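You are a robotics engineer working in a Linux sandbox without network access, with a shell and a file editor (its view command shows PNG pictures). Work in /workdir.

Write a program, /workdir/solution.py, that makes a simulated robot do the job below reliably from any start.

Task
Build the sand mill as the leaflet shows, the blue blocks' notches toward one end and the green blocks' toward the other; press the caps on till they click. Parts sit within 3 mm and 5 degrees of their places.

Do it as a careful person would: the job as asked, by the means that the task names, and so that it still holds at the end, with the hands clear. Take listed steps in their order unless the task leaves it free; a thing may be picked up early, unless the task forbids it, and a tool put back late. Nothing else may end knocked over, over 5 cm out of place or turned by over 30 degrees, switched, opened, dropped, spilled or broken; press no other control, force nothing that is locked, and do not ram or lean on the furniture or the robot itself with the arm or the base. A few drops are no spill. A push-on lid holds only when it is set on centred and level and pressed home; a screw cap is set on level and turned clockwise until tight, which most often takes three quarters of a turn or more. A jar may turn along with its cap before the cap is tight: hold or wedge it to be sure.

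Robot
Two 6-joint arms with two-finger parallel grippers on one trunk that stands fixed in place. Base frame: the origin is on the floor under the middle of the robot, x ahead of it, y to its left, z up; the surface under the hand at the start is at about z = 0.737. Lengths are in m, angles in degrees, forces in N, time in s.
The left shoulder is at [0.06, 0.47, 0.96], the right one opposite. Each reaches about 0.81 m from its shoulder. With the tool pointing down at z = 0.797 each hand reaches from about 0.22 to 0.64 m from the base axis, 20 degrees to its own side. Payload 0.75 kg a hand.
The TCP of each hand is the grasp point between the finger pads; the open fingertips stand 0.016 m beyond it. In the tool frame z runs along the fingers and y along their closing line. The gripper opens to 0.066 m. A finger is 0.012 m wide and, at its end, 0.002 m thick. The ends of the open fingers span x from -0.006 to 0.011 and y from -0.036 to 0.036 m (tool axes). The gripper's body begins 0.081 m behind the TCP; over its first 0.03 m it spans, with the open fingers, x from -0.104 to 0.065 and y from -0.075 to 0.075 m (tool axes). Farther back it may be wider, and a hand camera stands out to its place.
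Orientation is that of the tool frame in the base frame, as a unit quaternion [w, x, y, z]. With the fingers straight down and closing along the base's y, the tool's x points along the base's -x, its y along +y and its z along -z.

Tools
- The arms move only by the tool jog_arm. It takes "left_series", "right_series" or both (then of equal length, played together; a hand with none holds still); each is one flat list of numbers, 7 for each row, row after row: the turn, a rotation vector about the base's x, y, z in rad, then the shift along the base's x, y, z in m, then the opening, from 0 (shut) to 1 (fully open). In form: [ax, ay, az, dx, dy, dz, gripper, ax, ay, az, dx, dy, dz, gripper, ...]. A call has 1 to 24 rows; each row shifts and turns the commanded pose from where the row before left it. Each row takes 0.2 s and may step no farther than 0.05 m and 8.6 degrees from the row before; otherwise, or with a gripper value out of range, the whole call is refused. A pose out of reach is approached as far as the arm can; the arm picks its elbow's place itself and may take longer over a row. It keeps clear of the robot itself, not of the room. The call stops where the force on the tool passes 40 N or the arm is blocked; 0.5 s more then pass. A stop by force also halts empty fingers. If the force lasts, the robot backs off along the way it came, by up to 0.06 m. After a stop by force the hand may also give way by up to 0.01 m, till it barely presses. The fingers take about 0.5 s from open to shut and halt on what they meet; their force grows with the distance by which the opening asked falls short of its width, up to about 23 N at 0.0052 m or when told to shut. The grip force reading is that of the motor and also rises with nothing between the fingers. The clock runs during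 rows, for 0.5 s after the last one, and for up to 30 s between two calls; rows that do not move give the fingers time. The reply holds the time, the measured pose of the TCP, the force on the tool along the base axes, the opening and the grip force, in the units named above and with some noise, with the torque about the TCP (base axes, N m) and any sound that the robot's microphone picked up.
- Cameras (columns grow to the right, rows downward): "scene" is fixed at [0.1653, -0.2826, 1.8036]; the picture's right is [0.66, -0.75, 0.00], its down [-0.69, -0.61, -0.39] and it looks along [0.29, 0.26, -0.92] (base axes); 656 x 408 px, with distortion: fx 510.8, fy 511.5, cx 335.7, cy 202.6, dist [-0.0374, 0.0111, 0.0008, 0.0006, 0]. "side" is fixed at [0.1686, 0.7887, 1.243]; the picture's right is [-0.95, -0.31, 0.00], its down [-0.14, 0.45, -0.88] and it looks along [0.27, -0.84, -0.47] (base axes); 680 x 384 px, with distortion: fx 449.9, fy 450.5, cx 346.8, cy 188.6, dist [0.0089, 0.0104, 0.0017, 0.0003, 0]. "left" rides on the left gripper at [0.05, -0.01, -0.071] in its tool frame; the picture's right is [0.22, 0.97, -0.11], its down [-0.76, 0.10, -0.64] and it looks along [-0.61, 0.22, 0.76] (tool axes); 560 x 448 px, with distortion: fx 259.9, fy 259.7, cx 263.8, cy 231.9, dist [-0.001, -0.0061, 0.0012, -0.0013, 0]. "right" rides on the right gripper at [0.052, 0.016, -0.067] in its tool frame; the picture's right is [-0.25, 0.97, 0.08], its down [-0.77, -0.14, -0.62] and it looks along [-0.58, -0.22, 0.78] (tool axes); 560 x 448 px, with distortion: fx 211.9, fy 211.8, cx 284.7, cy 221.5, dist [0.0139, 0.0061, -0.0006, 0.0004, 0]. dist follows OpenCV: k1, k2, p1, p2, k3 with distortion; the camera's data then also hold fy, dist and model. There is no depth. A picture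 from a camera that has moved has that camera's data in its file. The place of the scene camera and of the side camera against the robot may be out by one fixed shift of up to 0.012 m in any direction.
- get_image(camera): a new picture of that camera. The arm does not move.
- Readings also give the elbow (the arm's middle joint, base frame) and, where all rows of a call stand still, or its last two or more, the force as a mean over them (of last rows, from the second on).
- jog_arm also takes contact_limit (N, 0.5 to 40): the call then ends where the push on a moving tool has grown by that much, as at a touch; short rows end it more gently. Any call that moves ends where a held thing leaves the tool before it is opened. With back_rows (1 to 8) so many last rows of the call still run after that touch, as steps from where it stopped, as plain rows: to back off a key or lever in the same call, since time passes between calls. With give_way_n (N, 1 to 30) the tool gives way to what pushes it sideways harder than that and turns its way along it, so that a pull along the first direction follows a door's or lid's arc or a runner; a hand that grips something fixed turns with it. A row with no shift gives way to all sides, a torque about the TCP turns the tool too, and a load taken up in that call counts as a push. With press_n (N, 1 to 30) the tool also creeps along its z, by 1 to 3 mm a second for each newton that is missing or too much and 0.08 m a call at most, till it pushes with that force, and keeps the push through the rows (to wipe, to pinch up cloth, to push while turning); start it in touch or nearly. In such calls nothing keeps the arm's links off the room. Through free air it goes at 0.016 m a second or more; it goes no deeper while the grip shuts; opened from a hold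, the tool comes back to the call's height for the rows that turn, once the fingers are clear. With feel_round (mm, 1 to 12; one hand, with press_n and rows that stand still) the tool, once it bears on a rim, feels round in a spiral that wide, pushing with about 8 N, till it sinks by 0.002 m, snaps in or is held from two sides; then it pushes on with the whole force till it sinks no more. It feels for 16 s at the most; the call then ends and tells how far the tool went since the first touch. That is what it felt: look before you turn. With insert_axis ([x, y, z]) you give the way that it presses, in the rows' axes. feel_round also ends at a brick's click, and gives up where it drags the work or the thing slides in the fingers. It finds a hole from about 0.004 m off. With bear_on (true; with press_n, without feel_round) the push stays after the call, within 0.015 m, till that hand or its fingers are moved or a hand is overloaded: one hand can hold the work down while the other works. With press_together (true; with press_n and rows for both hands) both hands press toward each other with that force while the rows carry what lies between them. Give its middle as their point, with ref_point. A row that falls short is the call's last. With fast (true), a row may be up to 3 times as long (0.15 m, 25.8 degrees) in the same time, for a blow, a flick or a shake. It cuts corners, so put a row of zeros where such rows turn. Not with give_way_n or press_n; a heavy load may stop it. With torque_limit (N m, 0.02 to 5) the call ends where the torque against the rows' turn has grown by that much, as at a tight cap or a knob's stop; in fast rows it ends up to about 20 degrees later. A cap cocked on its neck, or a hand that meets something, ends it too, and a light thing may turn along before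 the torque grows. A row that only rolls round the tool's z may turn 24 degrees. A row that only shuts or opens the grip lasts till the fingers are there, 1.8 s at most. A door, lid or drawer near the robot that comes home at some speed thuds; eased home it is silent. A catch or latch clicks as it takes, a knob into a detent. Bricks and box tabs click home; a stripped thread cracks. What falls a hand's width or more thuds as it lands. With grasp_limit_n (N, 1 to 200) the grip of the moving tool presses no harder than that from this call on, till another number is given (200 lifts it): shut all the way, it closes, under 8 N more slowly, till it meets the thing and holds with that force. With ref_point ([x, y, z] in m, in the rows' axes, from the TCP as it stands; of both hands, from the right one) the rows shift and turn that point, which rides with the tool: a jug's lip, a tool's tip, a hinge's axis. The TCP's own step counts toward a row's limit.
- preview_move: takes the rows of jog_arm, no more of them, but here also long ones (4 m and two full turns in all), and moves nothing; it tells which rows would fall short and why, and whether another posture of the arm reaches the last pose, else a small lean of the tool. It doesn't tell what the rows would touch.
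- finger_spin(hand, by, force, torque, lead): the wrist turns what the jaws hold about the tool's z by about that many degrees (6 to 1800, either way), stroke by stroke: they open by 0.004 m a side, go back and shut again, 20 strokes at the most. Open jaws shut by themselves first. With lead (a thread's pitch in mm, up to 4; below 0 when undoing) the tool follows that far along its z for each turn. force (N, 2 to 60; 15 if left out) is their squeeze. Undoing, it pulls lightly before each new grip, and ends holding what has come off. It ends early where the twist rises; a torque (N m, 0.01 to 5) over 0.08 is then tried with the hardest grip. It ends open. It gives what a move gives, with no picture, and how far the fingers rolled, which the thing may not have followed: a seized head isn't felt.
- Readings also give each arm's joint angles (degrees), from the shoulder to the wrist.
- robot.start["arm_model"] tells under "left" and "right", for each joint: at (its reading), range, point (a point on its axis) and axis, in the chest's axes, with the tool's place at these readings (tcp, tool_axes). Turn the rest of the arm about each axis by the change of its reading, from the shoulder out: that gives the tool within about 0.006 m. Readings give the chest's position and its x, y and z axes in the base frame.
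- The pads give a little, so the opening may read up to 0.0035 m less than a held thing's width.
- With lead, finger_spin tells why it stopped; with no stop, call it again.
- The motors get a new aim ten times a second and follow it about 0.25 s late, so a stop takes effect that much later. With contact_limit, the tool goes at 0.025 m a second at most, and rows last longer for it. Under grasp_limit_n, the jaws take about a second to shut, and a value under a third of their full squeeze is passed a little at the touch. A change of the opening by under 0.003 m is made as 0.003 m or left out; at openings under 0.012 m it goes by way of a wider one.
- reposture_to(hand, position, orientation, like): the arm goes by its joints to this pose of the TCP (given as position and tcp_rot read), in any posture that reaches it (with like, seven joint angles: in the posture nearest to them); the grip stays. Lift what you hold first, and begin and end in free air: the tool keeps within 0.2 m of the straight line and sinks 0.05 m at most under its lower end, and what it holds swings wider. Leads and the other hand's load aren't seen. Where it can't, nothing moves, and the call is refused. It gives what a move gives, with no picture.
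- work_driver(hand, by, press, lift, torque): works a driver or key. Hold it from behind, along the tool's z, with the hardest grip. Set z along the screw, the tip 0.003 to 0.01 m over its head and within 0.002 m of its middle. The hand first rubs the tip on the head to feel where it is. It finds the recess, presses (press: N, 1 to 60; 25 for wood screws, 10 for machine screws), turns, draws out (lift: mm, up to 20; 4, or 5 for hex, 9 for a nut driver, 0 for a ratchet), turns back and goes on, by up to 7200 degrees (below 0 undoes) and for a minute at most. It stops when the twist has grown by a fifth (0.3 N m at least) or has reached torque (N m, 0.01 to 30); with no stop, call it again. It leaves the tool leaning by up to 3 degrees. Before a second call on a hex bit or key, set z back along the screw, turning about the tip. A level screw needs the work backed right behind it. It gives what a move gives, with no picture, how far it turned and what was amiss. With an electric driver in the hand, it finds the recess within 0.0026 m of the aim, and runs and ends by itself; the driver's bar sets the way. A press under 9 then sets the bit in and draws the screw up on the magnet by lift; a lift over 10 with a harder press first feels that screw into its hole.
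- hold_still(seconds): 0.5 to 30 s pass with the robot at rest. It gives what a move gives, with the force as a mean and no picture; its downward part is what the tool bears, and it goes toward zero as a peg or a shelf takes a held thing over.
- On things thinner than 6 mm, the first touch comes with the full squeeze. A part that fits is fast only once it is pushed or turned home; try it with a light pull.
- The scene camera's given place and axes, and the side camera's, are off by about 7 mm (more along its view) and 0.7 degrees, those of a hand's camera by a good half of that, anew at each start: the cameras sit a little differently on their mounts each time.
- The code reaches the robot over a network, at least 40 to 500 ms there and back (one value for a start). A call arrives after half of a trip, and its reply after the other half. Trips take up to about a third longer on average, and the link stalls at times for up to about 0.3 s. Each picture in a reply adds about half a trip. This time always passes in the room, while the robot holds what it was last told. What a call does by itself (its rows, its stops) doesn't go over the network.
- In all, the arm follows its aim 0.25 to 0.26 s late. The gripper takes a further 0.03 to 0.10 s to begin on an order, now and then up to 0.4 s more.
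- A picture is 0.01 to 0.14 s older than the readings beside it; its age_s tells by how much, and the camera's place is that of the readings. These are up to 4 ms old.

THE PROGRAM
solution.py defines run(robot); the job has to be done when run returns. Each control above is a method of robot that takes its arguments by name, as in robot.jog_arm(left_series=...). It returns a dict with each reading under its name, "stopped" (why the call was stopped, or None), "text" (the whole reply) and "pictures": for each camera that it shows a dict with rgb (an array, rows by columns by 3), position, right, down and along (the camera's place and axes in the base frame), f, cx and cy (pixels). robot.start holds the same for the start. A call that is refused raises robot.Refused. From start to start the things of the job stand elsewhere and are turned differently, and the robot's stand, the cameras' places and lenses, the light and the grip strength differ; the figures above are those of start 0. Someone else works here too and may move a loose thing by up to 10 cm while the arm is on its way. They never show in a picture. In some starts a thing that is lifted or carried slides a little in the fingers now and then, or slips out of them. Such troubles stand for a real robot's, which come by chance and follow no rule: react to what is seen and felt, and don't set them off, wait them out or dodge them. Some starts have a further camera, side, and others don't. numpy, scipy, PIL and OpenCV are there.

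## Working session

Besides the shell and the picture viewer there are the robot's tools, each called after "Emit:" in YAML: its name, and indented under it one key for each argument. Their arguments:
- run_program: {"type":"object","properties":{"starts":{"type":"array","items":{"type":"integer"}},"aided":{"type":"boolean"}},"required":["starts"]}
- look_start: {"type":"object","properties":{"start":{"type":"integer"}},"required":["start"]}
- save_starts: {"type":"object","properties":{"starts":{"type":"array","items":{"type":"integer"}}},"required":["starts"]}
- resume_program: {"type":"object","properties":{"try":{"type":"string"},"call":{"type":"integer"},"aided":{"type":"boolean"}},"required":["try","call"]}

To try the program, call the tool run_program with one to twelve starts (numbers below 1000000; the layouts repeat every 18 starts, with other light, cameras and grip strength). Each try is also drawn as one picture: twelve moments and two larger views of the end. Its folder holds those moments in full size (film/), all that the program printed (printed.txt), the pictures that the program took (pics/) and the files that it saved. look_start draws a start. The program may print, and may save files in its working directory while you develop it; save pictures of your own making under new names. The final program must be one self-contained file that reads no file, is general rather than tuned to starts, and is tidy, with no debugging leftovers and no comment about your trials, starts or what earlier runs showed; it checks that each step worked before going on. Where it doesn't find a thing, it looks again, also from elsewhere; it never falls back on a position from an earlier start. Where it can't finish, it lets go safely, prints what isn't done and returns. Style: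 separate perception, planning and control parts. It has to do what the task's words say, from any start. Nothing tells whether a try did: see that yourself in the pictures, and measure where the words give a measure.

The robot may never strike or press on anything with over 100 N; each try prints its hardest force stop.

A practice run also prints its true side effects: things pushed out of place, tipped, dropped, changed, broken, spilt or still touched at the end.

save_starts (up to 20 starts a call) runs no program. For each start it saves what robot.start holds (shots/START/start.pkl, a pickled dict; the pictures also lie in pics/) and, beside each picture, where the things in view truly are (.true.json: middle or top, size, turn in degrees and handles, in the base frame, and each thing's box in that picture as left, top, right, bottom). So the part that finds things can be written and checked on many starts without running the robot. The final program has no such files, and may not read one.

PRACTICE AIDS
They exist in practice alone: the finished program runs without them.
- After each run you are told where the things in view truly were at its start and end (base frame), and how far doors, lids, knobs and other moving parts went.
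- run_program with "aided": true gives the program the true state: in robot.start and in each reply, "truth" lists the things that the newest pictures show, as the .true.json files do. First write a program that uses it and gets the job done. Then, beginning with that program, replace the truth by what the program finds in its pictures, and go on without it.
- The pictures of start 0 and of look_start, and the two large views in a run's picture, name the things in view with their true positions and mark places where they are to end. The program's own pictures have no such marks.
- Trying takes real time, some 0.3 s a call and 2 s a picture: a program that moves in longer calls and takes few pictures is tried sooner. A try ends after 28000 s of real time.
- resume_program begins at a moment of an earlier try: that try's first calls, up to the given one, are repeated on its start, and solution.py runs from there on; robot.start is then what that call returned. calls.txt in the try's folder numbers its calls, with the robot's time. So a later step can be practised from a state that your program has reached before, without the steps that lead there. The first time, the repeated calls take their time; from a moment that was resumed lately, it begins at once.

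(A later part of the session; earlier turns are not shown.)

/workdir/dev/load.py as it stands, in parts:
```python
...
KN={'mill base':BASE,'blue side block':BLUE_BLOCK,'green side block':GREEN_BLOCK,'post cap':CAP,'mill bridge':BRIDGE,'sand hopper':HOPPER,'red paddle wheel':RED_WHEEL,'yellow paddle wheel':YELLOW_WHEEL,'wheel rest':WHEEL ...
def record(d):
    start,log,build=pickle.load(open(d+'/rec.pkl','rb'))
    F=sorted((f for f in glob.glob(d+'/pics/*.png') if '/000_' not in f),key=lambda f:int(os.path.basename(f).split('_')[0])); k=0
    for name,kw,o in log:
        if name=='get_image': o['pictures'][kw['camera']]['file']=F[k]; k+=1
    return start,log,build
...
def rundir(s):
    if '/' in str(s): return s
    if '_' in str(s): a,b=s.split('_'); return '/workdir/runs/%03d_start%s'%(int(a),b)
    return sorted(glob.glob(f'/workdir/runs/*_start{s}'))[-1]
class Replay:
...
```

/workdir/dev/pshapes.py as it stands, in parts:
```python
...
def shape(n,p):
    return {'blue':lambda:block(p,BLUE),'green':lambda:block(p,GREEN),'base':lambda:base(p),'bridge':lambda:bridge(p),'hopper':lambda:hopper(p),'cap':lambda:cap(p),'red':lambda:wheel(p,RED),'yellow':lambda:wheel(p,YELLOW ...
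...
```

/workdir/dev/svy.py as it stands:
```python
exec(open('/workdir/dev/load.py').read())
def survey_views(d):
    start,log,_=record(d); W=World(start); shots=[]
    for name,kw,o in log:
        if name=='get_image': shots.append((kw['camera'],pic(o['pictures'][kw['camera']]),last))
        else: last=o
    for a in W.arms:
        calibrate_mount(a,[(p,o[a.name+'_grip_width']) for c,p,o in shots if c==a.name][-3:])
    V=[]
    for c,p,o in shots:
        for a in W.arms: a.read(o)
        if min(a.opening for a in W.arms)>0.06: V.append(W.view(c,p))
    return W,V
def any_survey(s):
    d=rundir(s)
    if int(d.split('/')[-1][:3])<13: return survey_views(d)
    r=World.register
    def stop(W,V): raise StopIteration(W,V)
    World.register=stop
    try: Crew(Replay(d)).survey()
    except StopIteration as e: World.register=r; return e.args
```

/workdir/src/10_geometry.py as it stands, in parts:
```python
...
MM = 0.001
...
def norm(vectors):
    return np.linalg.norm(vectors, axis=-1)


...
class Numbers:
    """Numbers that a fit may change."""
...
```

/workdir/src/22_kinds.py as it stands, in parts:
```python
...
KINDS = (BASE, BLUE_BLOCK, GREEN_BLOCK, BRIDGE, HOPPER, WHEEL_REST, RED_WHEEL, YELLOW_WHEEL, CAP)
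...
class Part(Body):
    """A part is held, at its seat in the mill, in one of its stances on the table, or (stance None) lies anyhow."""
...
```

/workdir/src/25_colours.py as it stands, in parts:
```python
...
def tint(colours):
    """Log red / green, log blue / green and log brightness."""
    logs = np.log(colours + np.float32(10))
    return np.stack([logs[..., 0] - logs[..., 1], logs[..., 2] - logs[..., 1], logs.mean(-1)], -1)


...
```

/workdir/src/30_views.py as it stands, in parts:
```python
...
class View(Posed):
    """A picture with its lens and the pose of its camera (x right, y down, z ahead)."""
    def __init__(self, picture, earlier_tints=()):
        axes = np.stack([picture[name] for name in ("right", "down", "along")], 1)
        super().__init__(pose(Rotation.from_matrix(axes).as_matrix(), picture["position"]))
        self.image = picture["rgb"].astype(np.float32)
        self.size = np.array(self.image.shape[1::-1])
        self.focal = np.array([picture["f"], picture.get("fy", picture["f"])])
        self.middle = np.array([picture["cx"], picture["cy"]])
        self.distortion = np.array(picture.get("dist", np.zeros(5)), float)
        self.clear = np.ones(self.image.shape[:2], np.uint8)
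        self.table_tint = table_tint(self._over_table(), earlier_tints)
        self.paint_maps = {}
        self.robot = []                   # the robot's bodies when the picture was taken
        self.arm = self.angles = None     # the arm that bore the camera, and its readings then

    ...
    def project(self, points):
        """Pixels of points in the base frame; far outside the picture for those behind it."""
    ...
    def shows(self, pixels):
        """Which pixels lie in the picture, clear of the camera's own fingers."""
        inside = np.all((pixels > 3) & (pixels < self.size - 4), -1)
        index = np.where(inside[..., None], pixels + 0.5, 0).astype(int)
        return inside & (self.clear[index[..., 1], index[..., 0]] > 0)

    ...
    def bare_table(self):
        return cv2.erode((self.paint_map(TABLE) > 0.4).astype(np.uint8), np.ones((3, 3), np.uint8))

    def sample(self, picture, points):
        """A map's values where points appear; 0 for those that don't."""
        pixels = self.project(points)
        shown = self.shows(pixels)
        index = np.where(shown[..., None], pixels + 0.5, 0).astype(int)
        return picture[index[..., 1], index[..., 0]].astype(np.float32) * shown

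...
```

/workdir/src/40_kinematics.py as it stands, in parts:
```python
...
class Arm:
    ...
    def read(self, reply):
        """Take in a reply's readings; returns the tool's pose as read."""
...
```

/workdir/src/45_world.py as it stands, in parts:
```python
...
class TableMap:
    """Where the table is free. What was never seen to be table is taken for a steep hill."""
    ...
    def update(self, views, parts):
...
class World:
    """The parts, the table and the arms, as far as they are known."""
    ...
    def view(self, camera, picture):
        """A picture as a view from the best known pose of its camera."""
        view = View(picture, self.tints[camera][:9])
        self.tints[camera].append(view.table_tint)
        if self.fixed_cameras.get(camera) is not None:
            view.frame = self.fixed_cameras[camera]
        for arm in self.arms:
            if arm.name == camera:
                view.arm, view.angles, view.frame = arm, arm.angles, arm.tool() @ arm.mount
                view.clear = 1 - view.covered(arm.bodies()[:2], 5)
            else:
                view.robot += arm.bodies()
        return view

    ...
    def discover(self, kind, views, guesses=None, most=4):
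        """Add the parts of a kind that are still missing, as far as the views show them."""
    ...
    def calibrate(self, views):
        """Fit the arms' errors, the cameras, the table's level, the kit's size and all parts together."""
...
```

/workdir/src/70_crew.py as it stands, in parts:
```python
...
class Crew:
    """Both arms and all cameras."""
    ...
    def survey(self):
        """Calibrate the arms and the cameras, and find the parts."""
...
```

View /workdir/out/a.png

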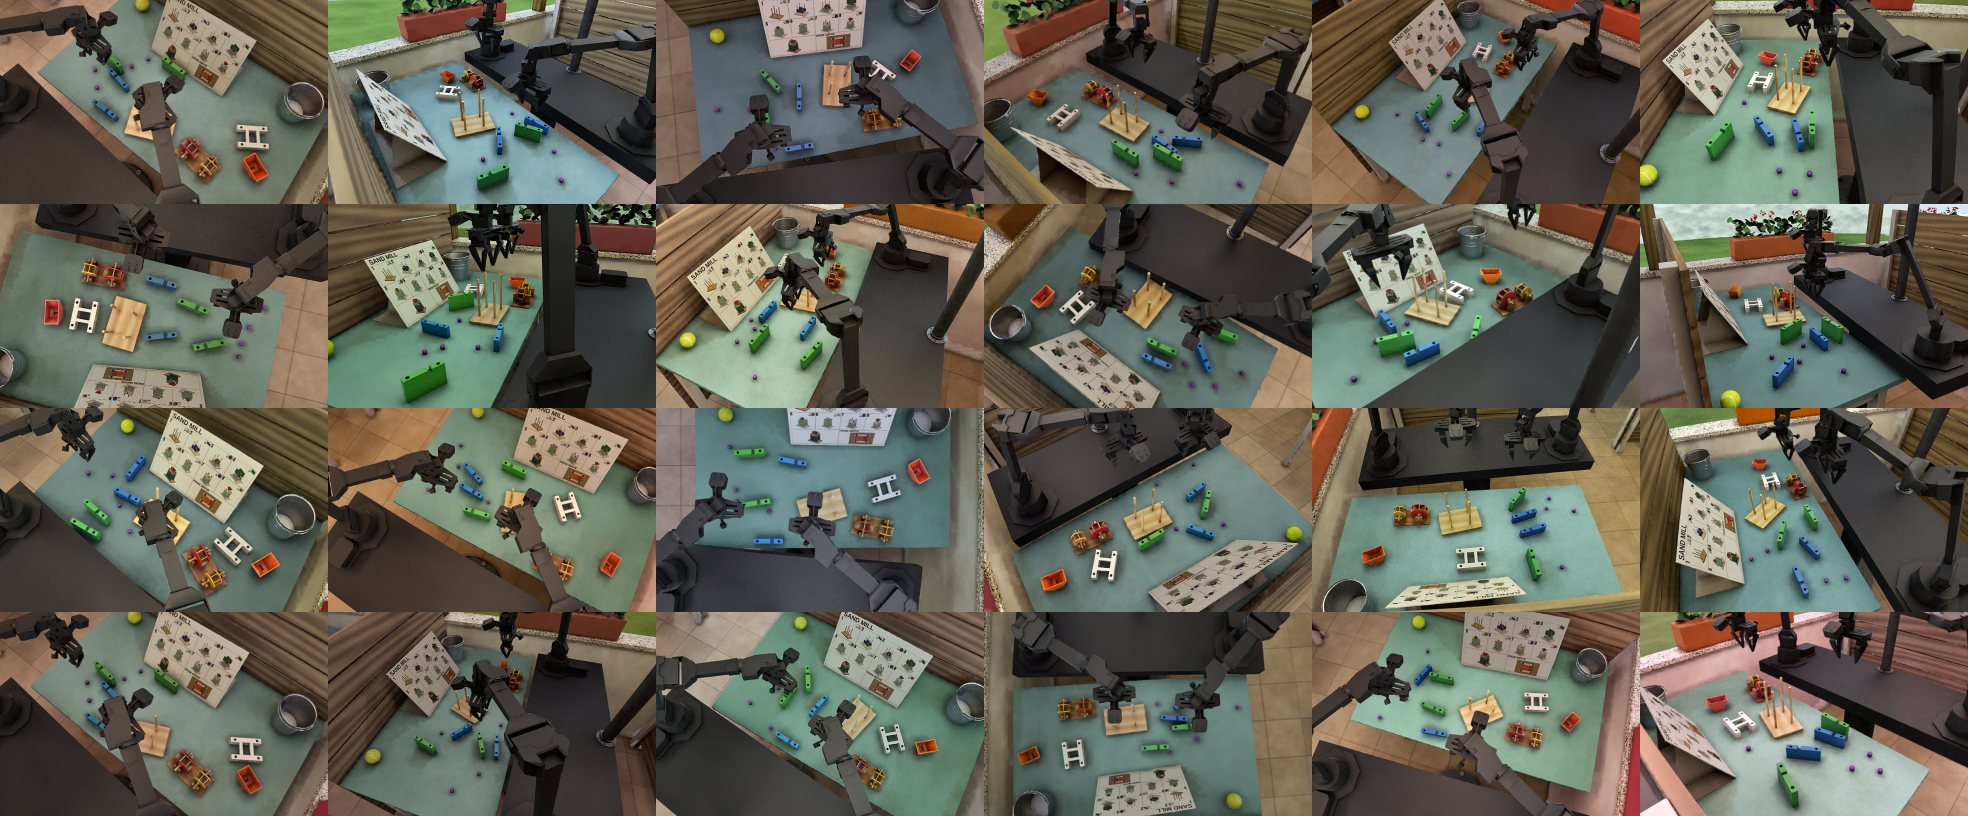

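```bash
cd /workdir && cat dev/t_reg.py dev/mkworld.py dev/par.sh; ls -la out | head -40; ls; df -h . | tail -1
```

```text
exec(open('/workdir/dev/svy.py').read())
d=rundir(sys.argv[1]); s=int(d.split('start')[-1]); reg0=World.register
def rest(W,V):
    t0=time.time(); c0=W.candidates; M=[]
    def c(*a,**k): r=c0(*a,**k); M.append('%2d'%(r[0][1][0].match()*100) if r else '--'); return r
    W.candidates=c; ok=reg0(W,V); del W.candidates; print(s,*M,ok,end=' ')
    if not ok: print(); sys.exit()
    W.calibrate(V)
    for k in KINDS: W.discover(k,V)
    W.calibrate(V); T=truth(s); E=[]
    for t in T:
        if t['name'] in KN:
            P=W.of_kind(KN[t['name']]); p=min(P,key=lambda p:norm(p.middle-t['centre'])) if P else None
            if p is None or norm(p.middle-t['centre'])>0.03: print('MISSING',t['name'],t['centre']); continue
            E.append(np.r_[t['centre'][:2],(p.middle-t['centre'])[:2]*1000,0 if p.kind is CAP else wrap(heading(p.frame)/DEG-t['yaw'],180)])
            if p.kind in BLOCKS: print('%s%.1f'%('' if abs(wrap(heading(p.frame)/DEG-t['yaw']-180*(p.kind is GREEN_BLOCK),360))<90 else 'FLIP',notch_evidence(p,V,W.parts)),end=' ')
    E=np.array(E); A=np.vstack([np.c_[np.ones(len(E)),0*E[:,0],-E[:,1],E[:,0]],np.c_[0*E[:,0],np.ones(len(E)),E[:,0],E[:,1]]]); b=np.r_[E[:,2],E[:,3]]; x=np.linalg.lstsq(A,b,rcond=None)[0]
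    print('scale %.3f res %.1f yaw %.1f t%d'%(W.scale/true_scale(T),abs(A@x-b).max(),np.ptp(E[E[:,4]!=0,4]),time.time()-t0)); sys.exit()
if int(d.split('/')[-1][:3])<13: rest(*survey_views(d))
World.register=rest
Crew(Replay(d)).survey()
exec(open('/workdir/dev/svy.py').read())
W,V=survey_views('runs/011_start1'); W.register(V); W.calibrate(V); ims=[]
for v in (V[0],V[1],V[2],V[8]):
    im=v.image[:,:,::-1].astype(np.uint8).copy()
    for (x,z),c in (((.2,.74),(0,0,255)),((.2,.78),(0,255,0)),((.2,.83),(255,255,0)),((.17,.83),(255,0,255))):
        for p in v.project(np.array([(x,y,z) for y in np.arange(-.6,.61,.02)])):
            if abs(p).max()<2000: cv2.circle(im,(int(p[0]),int(p[1])),1,c,-1)
    ims.append(im)
mont(ims,2,'out/a.png',1)
#!/bin/bash
# par.sh script args... : runs script on each arg, two at a time
export OMP_NUM_THREADS=1 OPENBLAS_NUM_THREADS=1; S=$1; shift; rm -f /tmp/par_*; i=100
for a in "$@"; do i=$((i+1)); echo "python3 $S $a > /tmp/par_$i 2>&1"; done | xargs -P 2 -I{} bash -c "{}"; cat /tmp/par_*
total 23588
drwxr-xr-x  2 agent agent    4096 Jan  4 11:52 .
drwxr-xr-x 10 agent agent    4096 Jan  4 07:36 ..
-rw-r--r--  1 agent agent    1079 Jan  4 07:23 P1.json
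-rw-r--r--  1 agent agent 2760637 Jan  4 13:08 a.png
-rw-r--r--  1 agent agent  371393 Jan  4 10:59 b.png
-rw-r--r--  1 agent agent 2748113 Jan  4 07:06 c.png
-rw-r--r--  1 agent agent 9811379 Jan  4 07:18 cols.pkl
-rw-r--r--  1 agent agent 2557855 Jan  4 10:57 joints.pkl
-rw-r--r--  1 agent agent 4800638 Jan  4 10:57 joints2.pkl
-rw-r--r--  1 agent agent    8689 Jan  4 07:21 poses.pkl
-rw-r--r--  1 agent agent   14436 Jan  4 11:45 stages0.pkl
-rw-r--r--  1 agent agent   14594 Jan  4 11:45 stages1.pkl
-rw-r--r--  1 agent agent   14594 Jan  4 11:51 stages10.pkl
-rw-r--r--  1 agent agent   14594 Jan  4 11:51 stages11.pkl
-rw-r--r--  1 agent agent   14436 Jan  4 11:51 stages12.pkl
-rw-r--r--  1 agent agent   14436 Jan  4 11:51 stages13.pkl
-rw-r--r--  1 agent agent   14752 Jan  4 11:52 stages14.pkl
-rw-r--r--  1 agent agent   14436 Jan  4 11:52 stages15.pkl
-rw-r--r--  1 agent agent   14594 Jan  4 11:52 stages16.pkl
-rw-r--r--  1 agent agent   14594 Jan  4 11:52 stages17.pkl
-rw-r--r--  1 agent agent   14752 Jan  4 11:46 stages2.pkl
-rw-r--r--  1 agent agent   14752 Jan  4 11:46 stages3.pkl
-rw-r--r--  1 agent agent   14594 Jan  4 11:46 stages4.pkl
-rw-r--r--  1 agent agent   14752 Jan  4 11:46 stages5.pkl
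-rw-r--r--  1 agent agent   14594 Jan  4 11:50 stages6.pkl
-rw-r--r--  1 agent agent   14752 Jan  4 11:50 stages7.pkl
-rw-r--r--  1 agent agent   14436 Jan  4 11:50 stages8.pkl
-rw-r--r--  1 agent agent   14594 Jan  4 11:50 stages9.pkl
-rw-r--r--  1 agent agent   54094 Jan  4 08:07 tm1.png
-rw-r--r--  1 agent agent   58692 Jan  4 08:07 tm10.png
-rw-r--r--  1 agent agent   53918 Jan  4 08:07 tm13.png
-rw-r--r--  1 agent agent   55551 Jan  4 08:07 tm14.png
-rw-r--r--  1 agent agent   54178 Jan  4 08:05 tm20.png
-rw-r--r--  1 agent agent   58031 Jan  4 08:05 tm21.png
-rw-r--r--  1 agent agent   61052 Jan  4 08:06 tm24.png
-rw-r--r--  1 agent agent   58500 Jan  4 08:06 tm27.png
-rw-r--r--  1 agent agent   57690 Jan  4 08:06 tm29.png
-rw-r--r--  1 agent agent   59523 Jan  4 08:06 tm32.png
-rw-r--r--  1 agent agent   50373 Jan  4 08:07 tm35.png
dev
old
out
pics
runs
shots
solution.py
src
start0
/dev/vda        252G  5.1G   77G   7% /
```

```bash
cd /workdir && mkdir -p cache && cat > dev/mkcache.py <<'E'
exec(open('/workdir/dev/svy.py').read())
d=rundir(sys.argv[1]); s=int(d.split('start')[-1]); reg0=World.register
def rest(W,V):
    reg0(W,V); W.calibrate(V)
    for k in KINDS: W.discover(k,V)
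    W.calibrate(V)
    start,log,_=pickle.load(open(d+'/rec.pkl','rb')); th={}
    for n,k,o in [(0,0,start)]+log:
        if isinstance(o,dict):
            for t in o.get('truth') or []:
                if t['name'] not in KN: th.setdefault(t['name'],t)
    D=dict(level=W.level.values,size=W.size.values,th=th,parts=[(KINDS.index(p.kind),p.frame) for p in W.parts],
      views=[{**{k:getattr(v,k) for k in('frame','size','focal','middle','distortion','clear','table_tint')},'image':v.image.astype(np.uint8),'hand':v.arm and v.arm.name} for v in V])
    pickle.dump(D,open(f'/workdir/cache/{s}.pkl','wb')); print(s,len(W.parts),list(th)); sys.exit()
if int(d.split('/')[-1][:3])<13: rest(*survey_views(d))
World.register=rest
Crew(Replay(d)).survey()
E
time dev/par.sh dev/mkcache.py 116 112 111 109 110 4 117 115 114 113 108 8 3 15 16 0 10 13 14 29 35
```

```text
116 14 ['sand pail handle', 'sand pail', 'leaflet', 'tennis ball']
112 14 ['leaflet', 'tennis ball', 'sand pail handle', 'sand pail']
111 14 ['leaflet', 'sand pail handle', 'tennis ball', 'sand pail']
109 14 ['leaflet', 'sand pail handle', 'tennis ball', 'sand pail']
110 14 ['leaflet', 'tennis ball', 'sand pail', 'sand pail handle']
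4 14 ['leaflet', 'tennis ball', 'sand pail handle', 'sand pail']
117 14 ['leaflet', 'sand pail handle', 'tennis ball', 'sand pail']
115 14 ['sand pail handle', 'leaflet', 'tennis ball', 'sand pail']
114 14 ['leaflet', 'sand pail', 'sand pail handle', 'tennis ball']
113 14 ['leaflet', 'sand pail handle', 'tennis ball', 'sand pail']
108 14 ['sand pail handle', 'leaflet', 'tennis ball', 'sand pail']
8 14 ['leaflet', 'sand pail handle', 'sand pail', 'tennis ball']
3 14 ['tennis ball', 'leaflet', 'sand pail handle', 'sand pail']
15 14 ['leaflet', 'sand pail', 'sand pail handle', 'tennis ball']
16 14 ['leaflet']
0 14 ['sand pail handle', 'leaflet']
10 14 ['sand pail handle', 'sand pail', 'leaflet', 'tennis ball']
13 14 ['leaflet', 'sand pail handle']
14 14 ['tennis ball', 'leaflet', 'sand pail handle', 'sand pail']
29 14 ['leaflet', 'sand pail handle']
35 14 ['leaflet', 'sand pail handle']
real	6m17.524s
user	11m51.735s
sys	0m13.509s
```

```bash
cd /workdir && export OMP_NUM_THREADS=1 OPENBLAS_NUM_THREADS=1 && cat >> dev/load.py <<'E'
def cached(s):
    D=pickle.load(open(f'/workdir/cache/{s}.pkl','rb')); V=[]
    for x in D['views']:
        v=View.__new__(View); v.__dict__.update(x); v.image=v.image.astype(np.float32); v.paint_maps={}; v.robot=[]; V.append(v)
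    size=Numbers(D['size'][0]); return D['level'][0],V,[Part(KINDS[k],f,size) for k,f in D['parts']],D['th']
E
cat > /tmp/a.py <<'E'
exec(open('dev/load.py').read())
rows=[]
for s in (116,111,109,117,15,14):
    level,V,P,th=cached(s); row=[]
    for h in (0,0.06,0.12):
        g=np.dstack([np.moveaxis(np.indices(TableMap.CELLS),0,-1)*0.01+TableMap.CORNER,np.full(TableMap.CELLS,level+h)])
        b=sum(v.sample(v.bare_table(),g) for v in V); n=sum(v.shows(v.project(g))*1. for v in V)
        im=np.dstack([(b>0)*90,b/np.maximum(n,1)*255,(n==0)*90]).astype(np.uint8)[::-1,::-1][:,25:-15]
        im=cv2.resize(im,None,fx=3,fy=3,interpolation=cv2.INTER_NEAREST)
        for k in('sand pail','tennis ball'):
            x,y,_=th[k]['centre']; cv2.circle(im,(int((199.5-25-(y+1)*100)*3),int((109.5-x*100)*3)),int(th[k]['size'][0]*150),(255,255,255),1)
        row.append(im[:-30])
    rows.append(np.hstack(row))
cv2.imwrite('out/a.png',np.vstack(rows))
E
python3 /tmp/a.py
```

```text
(no output)
```

View /workdir/out/a.png

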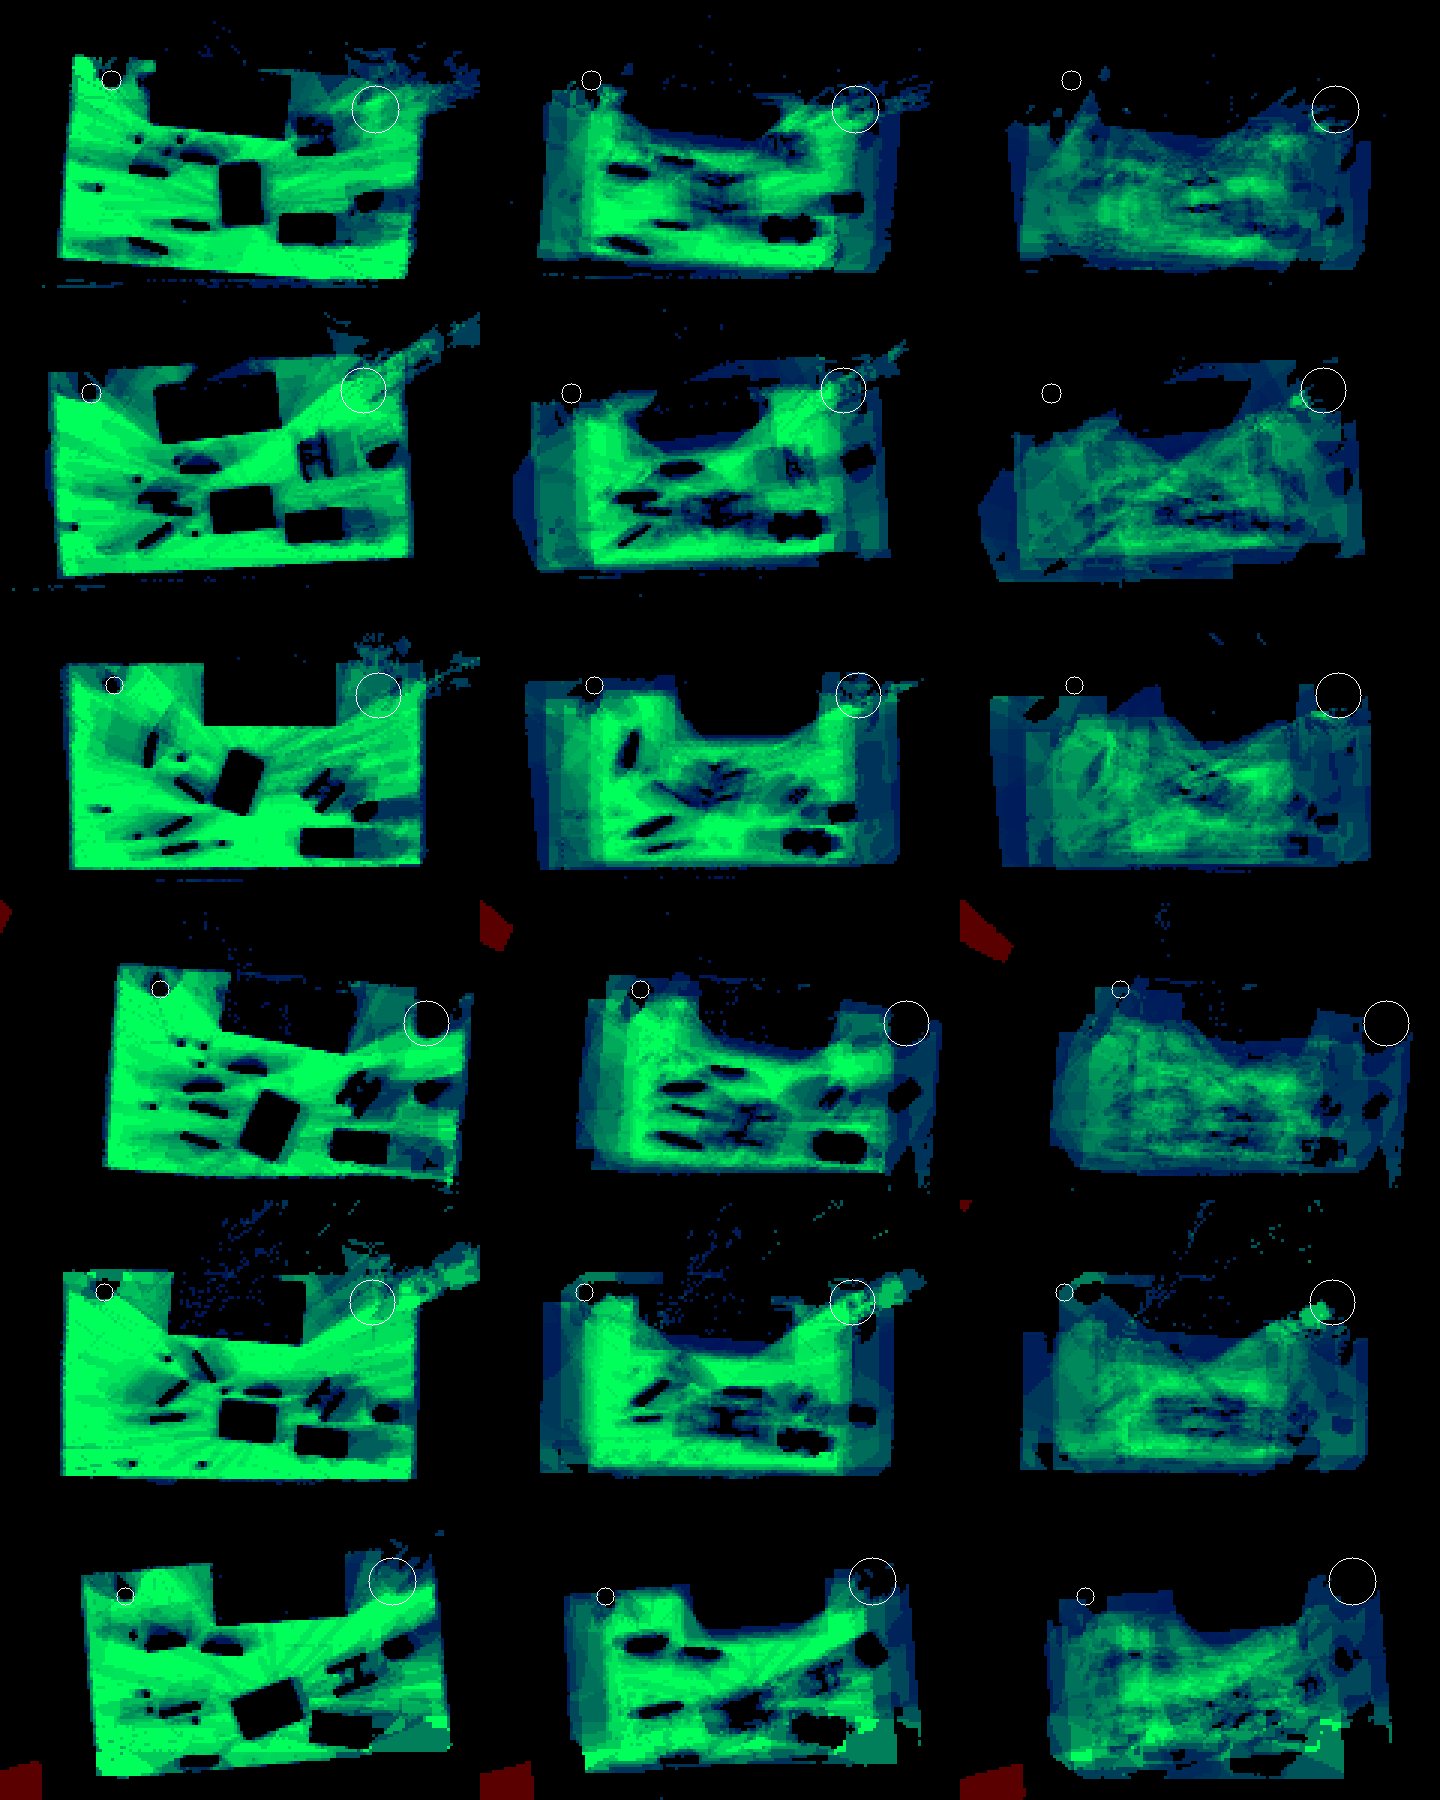

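```bash
cd /workdir && export OMP_NUM_THREADS=1 OPENBLAS_NUM_THREADS=1 && cat > /tmp/a.py <<'E'
exec(open('dev/load.py').read())
rows=[]
for s in (116,111,109,117,15,14):
    level,V,P,th=cached(s); row=[]; t=th['sand pail']; c=np.array(t['centre']); print(s,t['size'],P[0].scale,th['sand pail handle'].get('size'))
    S=[v for v in V if v.shows(v.project(c[None]))[0]]; S.sort(key=lambda v:norm(v.frame[:3,3]-c)/v.focal[0])
    for v in (S*3)[:7]:
        p=v.project(c[None])[0]; im=cv2.getRectSubPix(v.image[:,:,::-1].astype(np.uint8),(130,130),tuple(map(float,p))); im=cv2.resize(im,(240,240),interpolation=cv2.INTER_CUBIC)
        cv2.putText(im,str(V.index(v)),(3,15),0,.5,(0,255,255)); row.append(im)
    rows.append(np.hstack(row))
cv2.imwrite('out/a.png',np.vstack(rows))
E
python3 /tmp/a.py; cat src/20_shapes.py
```

```text
116 [0.161, 0.159, 0.15] 0.977428295289466 None
111 [0.159, 0.157, 0.148] 1.0083556920634338 None
109 [0.155, 0.153, 0.144] 0.9200888945314248 None
117 [0.154, 0.152, 0.143] 0.9933062630943725 None
15 [0.156, 0.153, 0.145] 0.9196805152981509 None
14 [0.16, 0.157, 0.148] 1.037050505765318 None


# =====================================================================================
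# Models: the parts of the kit at their nominal size, and the robot's hand (mm)
# =====================================================================================

BLUE, GREEN, PURPLE, RED, YELLOW, ORANGE, WHITE, WOOD, BROWN, BLACK, HOLE, TABLE, OTHER = range(13)
SIGNS = (-1, 1)
POST_X, POST_Y, POST_TOP = 46, 36, 191.5
PLATE_TOP, BLUE_HEIGHT, GREEN_HEIGHT, BRIDGE_HEIGHT = 16, 52, 78, 36
NOTCH_X, NOTCH_DEPTH, AXLE_RADIUS, SPIGOT = 16, 12, 4, 10
REST_SLOTS = (-45.3, 50.8)
POSTS = [(a * POST_X, b * POST_Y) for a in SIGNS for b in SIGNS]


def hole(x, y, height):
    return lathe([(5.6, -0.02), (5.6, height + 0.02)], HOLE, (x, y, 0))


def base_shape():
    post = [(5, PLATE_TOP), (5, POST_TOP - 2.5), (3.6, POST_TOP)]
    return Shape([box((-100, 100), (-65, 65), (0, PLATE_TOP), WOOD)]
                 + [lathe(post, WOOD, (x, y, 0), sides=16) for x, y in POSTS], 10 * MM)


def block_shape(height, paint):
    solids = [box((NOTCH_X - 4.6, NOTCH_X + 4.6), (-10, 10), (0, height - NOTCH_DEPTH), paint)]
    for sign in SIGNS:
        end, wall, mouth = sign * 62.5, NOTCH_X + sign * 4.6, NOTCH_X + sign * 7.6
        solids.append(prism([(end, 0), (end, height), (mouth, height), (wall, height - 3), (wall, 0)], (-10, 10), paint))
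        solids.append(hole(sign * POST_X, 0, height))
    return Shape(solids)


def wheel_shape(radius, paint):
    solids = [lathe([(radius - 2, -14), (radius - 2, 14)], OTHER, axis=1)]
    for sign in SIGNS:
        solids += [lathe([(radius, sign * 14), (radius, sign * 18)], paint, axis=1, sides=48),
                   lathe([(9.2, sign * 18), (5.2, sign * 25)], WOOD, axis=1, sides=16),
                   lathe([(AXLE_RADIUS, sign * 25), (AXLE_RADIUS, sign * 48)], WOOD, axis=1, sides=16)]
    return Shape(solids)


def bridge_shape():
    solids = [hole(x, y, BRIDGE_HEIGHT) for x, y in POSTS]
    for sign in SIGNS:
        solids += [box((-62.5, 62.5), (sign * 26, sign * 46), (0, BRIDGE_HEIGHT), WHITE),
                   box((sign * 16, sign * 28), (-26, 26), (BRIDGE_HEIGHT - 10, BRIDGE_HEIGHT), WHITE)]
    return Shape(solids)


def hopper_shape():
    solids = [box((-14, 14), (-24, 24), (0, SPIGOT), ORANGE)]
    rims = [(x - 4 * inner, 27.5 - 3 * inner, z) for x, z in ((21, SPIGOT), (48, 56.3)) for inner in (0, 1)]
    for sign in SIGNS:
        solids += [Solid([(either * x, sign * y, z) for x, y, z in rims for either in SIGNS], ORANGE),
                   Solid([(sign * x, either * y, z) for x, y, z in rims for either in SIGNS], ORANGE)]
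    return Shape(solids)


def cap_shape():
    return Shape([lathe([(9, 0), (9, 12.5), (7, 16.3), (3.5, 18.2)], PURPLE), hole(0, 0, 10)], 5 * MM)


def rest_shape():
    solids = [box((-90, 90), (-46, 46), (0, 8), BROWN)]
    for x, sign in itertools.product(REST_SLOTS, SIGNS):
        ys = (sign * 30, sign * 42)
        solids += [box((x - 16, x - 4.6), ys, (8, 58), BROWN), box((x - 4.6, x + 4.6), ys, (8, 48), BROWN),
                   box((x + 4.6, x + 16), ys, (8, 58), BROWN)]
    return Shape(solids)


def finger_shape(sign):
    """In the tool's frame, when shut."""
    def piece(outline, outer, paint):
        return Solid([(x, sign * y, z) for x, z in outline for y in (0.1 * (15 - z), outer(z))], paint)

    return Shape([
        piece([(7.8, 16.05), (-1.9, 16.05), (18.3, -36), (-20.8, -36)], lambda z: 2.47 + 0.433 * (15 - z), BLACK),
        piece([(18, -36), (26, -46), (26, -54), (17, -81), (-22, -81), (-28, -52), (-21, -36)],
              lambda z: 24.6 if z > -40 else 28, OTHER)], 5 * MM)


def camera_shape(side):
    """A hand's camera on its stalk, in the tool's frame."""
    ball = 8.5 * unit(np.array([corner for corner in itertools.product((-1, 0, 1), repeat=3) if any(corner)]))
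    return Shape([Solid(np.vstack([ball + (53.5, -16 * side, -76), ball + (22, -3 * side, -98)]), OTHER)], 5 * MM)


WORK_SPACE = Shape([box((-135, 135), (-80, 80), (0, 20), OTHER)])
TOWER = Shape([box((-62.5, 62.5), (-48, 48), (0, POST_TOP), OTHER)])
ROOM = Shape([lathe([(50, -35), (50, 35)], OTHER)])
FINGERS = [finger_shape(sign) for sign in SIGNS]
PALM = Shape([
    Solid([(a * x, b * y, z) for x, y, z in ((19, 75, -81), (22, 75, -103), (24, 25, -81), (31, 25, -103))
           for a in SIGNS for b in SIGNS], OTHER),
    prism([(-93, -96), (-105, -116), (-66, -138), (-54, -116)], (-23, 23), OTHER),
    box((-66, -20), (-16, 16), (-132, -113), OTHER),
    box((-32, 32), (-32, 32), (-220, -103), OTHER)], 9 * MM)
CAMERAS = {side: camera_shape(side) for side in SIGNS}
FOREARM = Shape([box((-28, 28), (-34, 34), (-30, 320), OTHER)], 25 * MM)
UPPER_ARM = Shape([prism([(-30, 0), (30, 0), (-30, 320), (80, 320)], (-36, 36), OTHER)], 40 * MM)
FULL_OPENING = 66 * MM
FINGERTIP = np.array([(7.8, 0, 16), (-1.9, 0, 16)]) * MM
PINCH = np.array([3, 0, 10]) * MM
```

View /workdir/out/a.png

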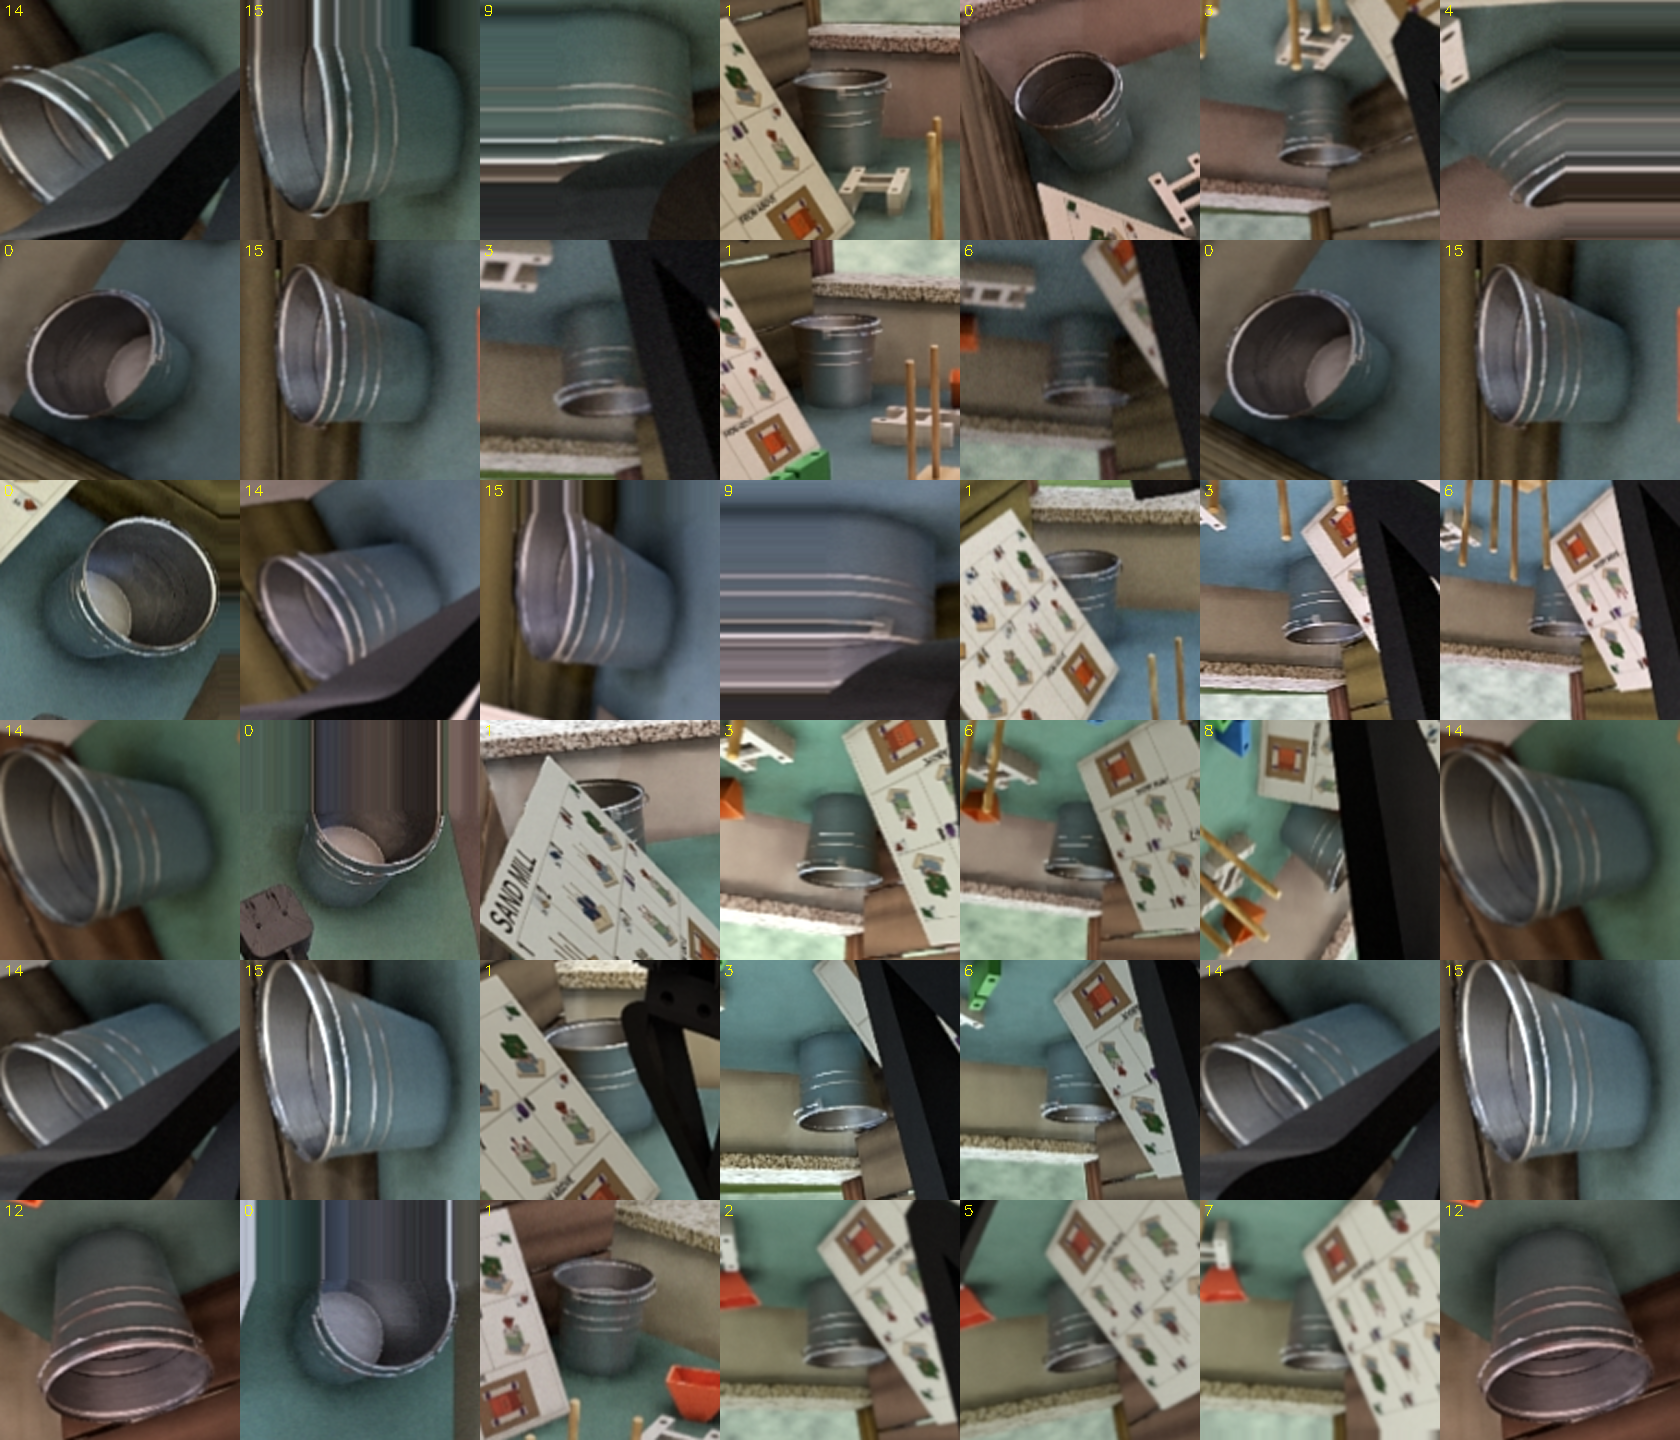

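```bash
cd /workdir && export OMP_NUM_THREADS=1 OPENBLAS_NUM_THREADS=1 && cat > /tmp/a.py <<'E'
exec(open('dev/load.py').read())
def find_pail(views, level, ratio=0.5):
    cell = 3 * MM
    spots = np.moveaxis(np.mgrid[0.15:1.05:cell, -0.85:0.7:cell], 0, -1)
    glints = [cv2.morphologyEx(tint(view.image)[..., 2], cv2.MORPH_TOPHAT, np.ones((7, 7))).clip(0.15, 0.6)-0.15 for view in views]
    R=[]
    for height in np.arange(130, 160, 3) * MM:
        plane = np.dstack([spots, np.full(spots.shape[:2], level + height)])
        seen = sum(view.sample(glint, plane) for view, glint in zip(views, glints))
        off = abs(norm(np.moveaxis(np.mgrid[-32:33, -32:33], 0, -1)) * cell - ratio*height)
        ring = (off < cell) / np.sum(off < cell) - (off < 4 * cell) / np.sum(off < 4 * cell)
        R.append(cv2.filter2D(seen, -1, ring))
    R=np.array(R); k,i,j=np.unravel_index(R.argmax(),R.shape); far=norm(spots-spots[i,j])>0.05
    return spots[i,j],130+3*k,R.max(),R[:,far].max()
for f in sorted(glob.glob('cache/*.pkl')):
    s=int(f[6:-4]); level,V,P,th=cached(s); t=th.get('sand pail'); t0=time.time()
    c,h,a,b=find_pail(V,level); print(s,c*1000,h,'%.2f %.2f'%(a,b),((c-t['centre'][:2])*1000,t['size'][2]) if t else th.get('sand pail handle',{}).get('centre'),'%.1f'%(time.time()-t0))
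E
python3 /tmp/a.py
```

```text
0 [ 837. -439.] 136 0.24 0.10 [0.791, -0.422, 0.865] 2.4
10 [ 747. -514.] 139 0.46 0.14 (array([-4.,  0.]), 0.142) 2.2
108 [ 837. -439.] 136 0.28 0.14 (array([-2., -4.]), 0.142) 2.0
109 [ 774. -517.] 139 0.38 0.13 (array([-2., -2.]), 0.144) 1.9
110 [ 825. -562.] 148 0.37 0.12 (array([7., 3.]), 0.153) 2.0
111 [ 807. -466.] 139 0.26 0.14 (array([12.,  0.]), 0.148) 2.0
112 [ 867. -502.] 130 0.23 0.11 (array([10.,  7.]), 0.136) 1.9
113 [ 777. -610.] 142 0.25 0.13 (array([-11.,  -1.]), 0.145) 2.0
114 [ 759. -589.] 139 0.36 0.14 (array([-7.,  4.]), 0.142) 1.9
115 [ 810. -514.] 148 0.40 0.14 (array([-4.,  0.]), 0.152) 1.9
116 [ 720. -508.] 145 0.46 0.13 (array([-9., -2.]), 0.15) 1.9
117 [ 684. -673.] 139 0.29 0.10 (array([2., 5.]), 0.143) 2.0
13 [ 852. -538.] 136 0.27 0.11 [0.81, -0.545, 0.858] 1.7
14 [ 813. -559.] 151 0.20 0.10 (array([-12.,   4.]), 0.148) 2.0
15 [ 744. -502.] 139 0.38 0.14 (array([-9., -5.]), 0.145) 1.9
16 [ 765. -547.] 139 0.41 0.15 None 1.9
29 [ 807. -532.] 145 0.22 0.11 [0.771, -0.552, 0.873] 1.9
3 [ 798. -466.] 142 0.43 0.14 (array([3., 0.]), 0.148) 2.0
35 [ 789. -145.] 148 0.12 0.11 [0.763, -0.613, 0.867] 1.9
4 [ 864. -499.] 130 0.34 0.14 (array([ 7., 10.]), 0.136) 2.0
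8 [ 723. -508.] 145 0.48 0.12 (array([-6., -2.]), 0.15) 2.0
```

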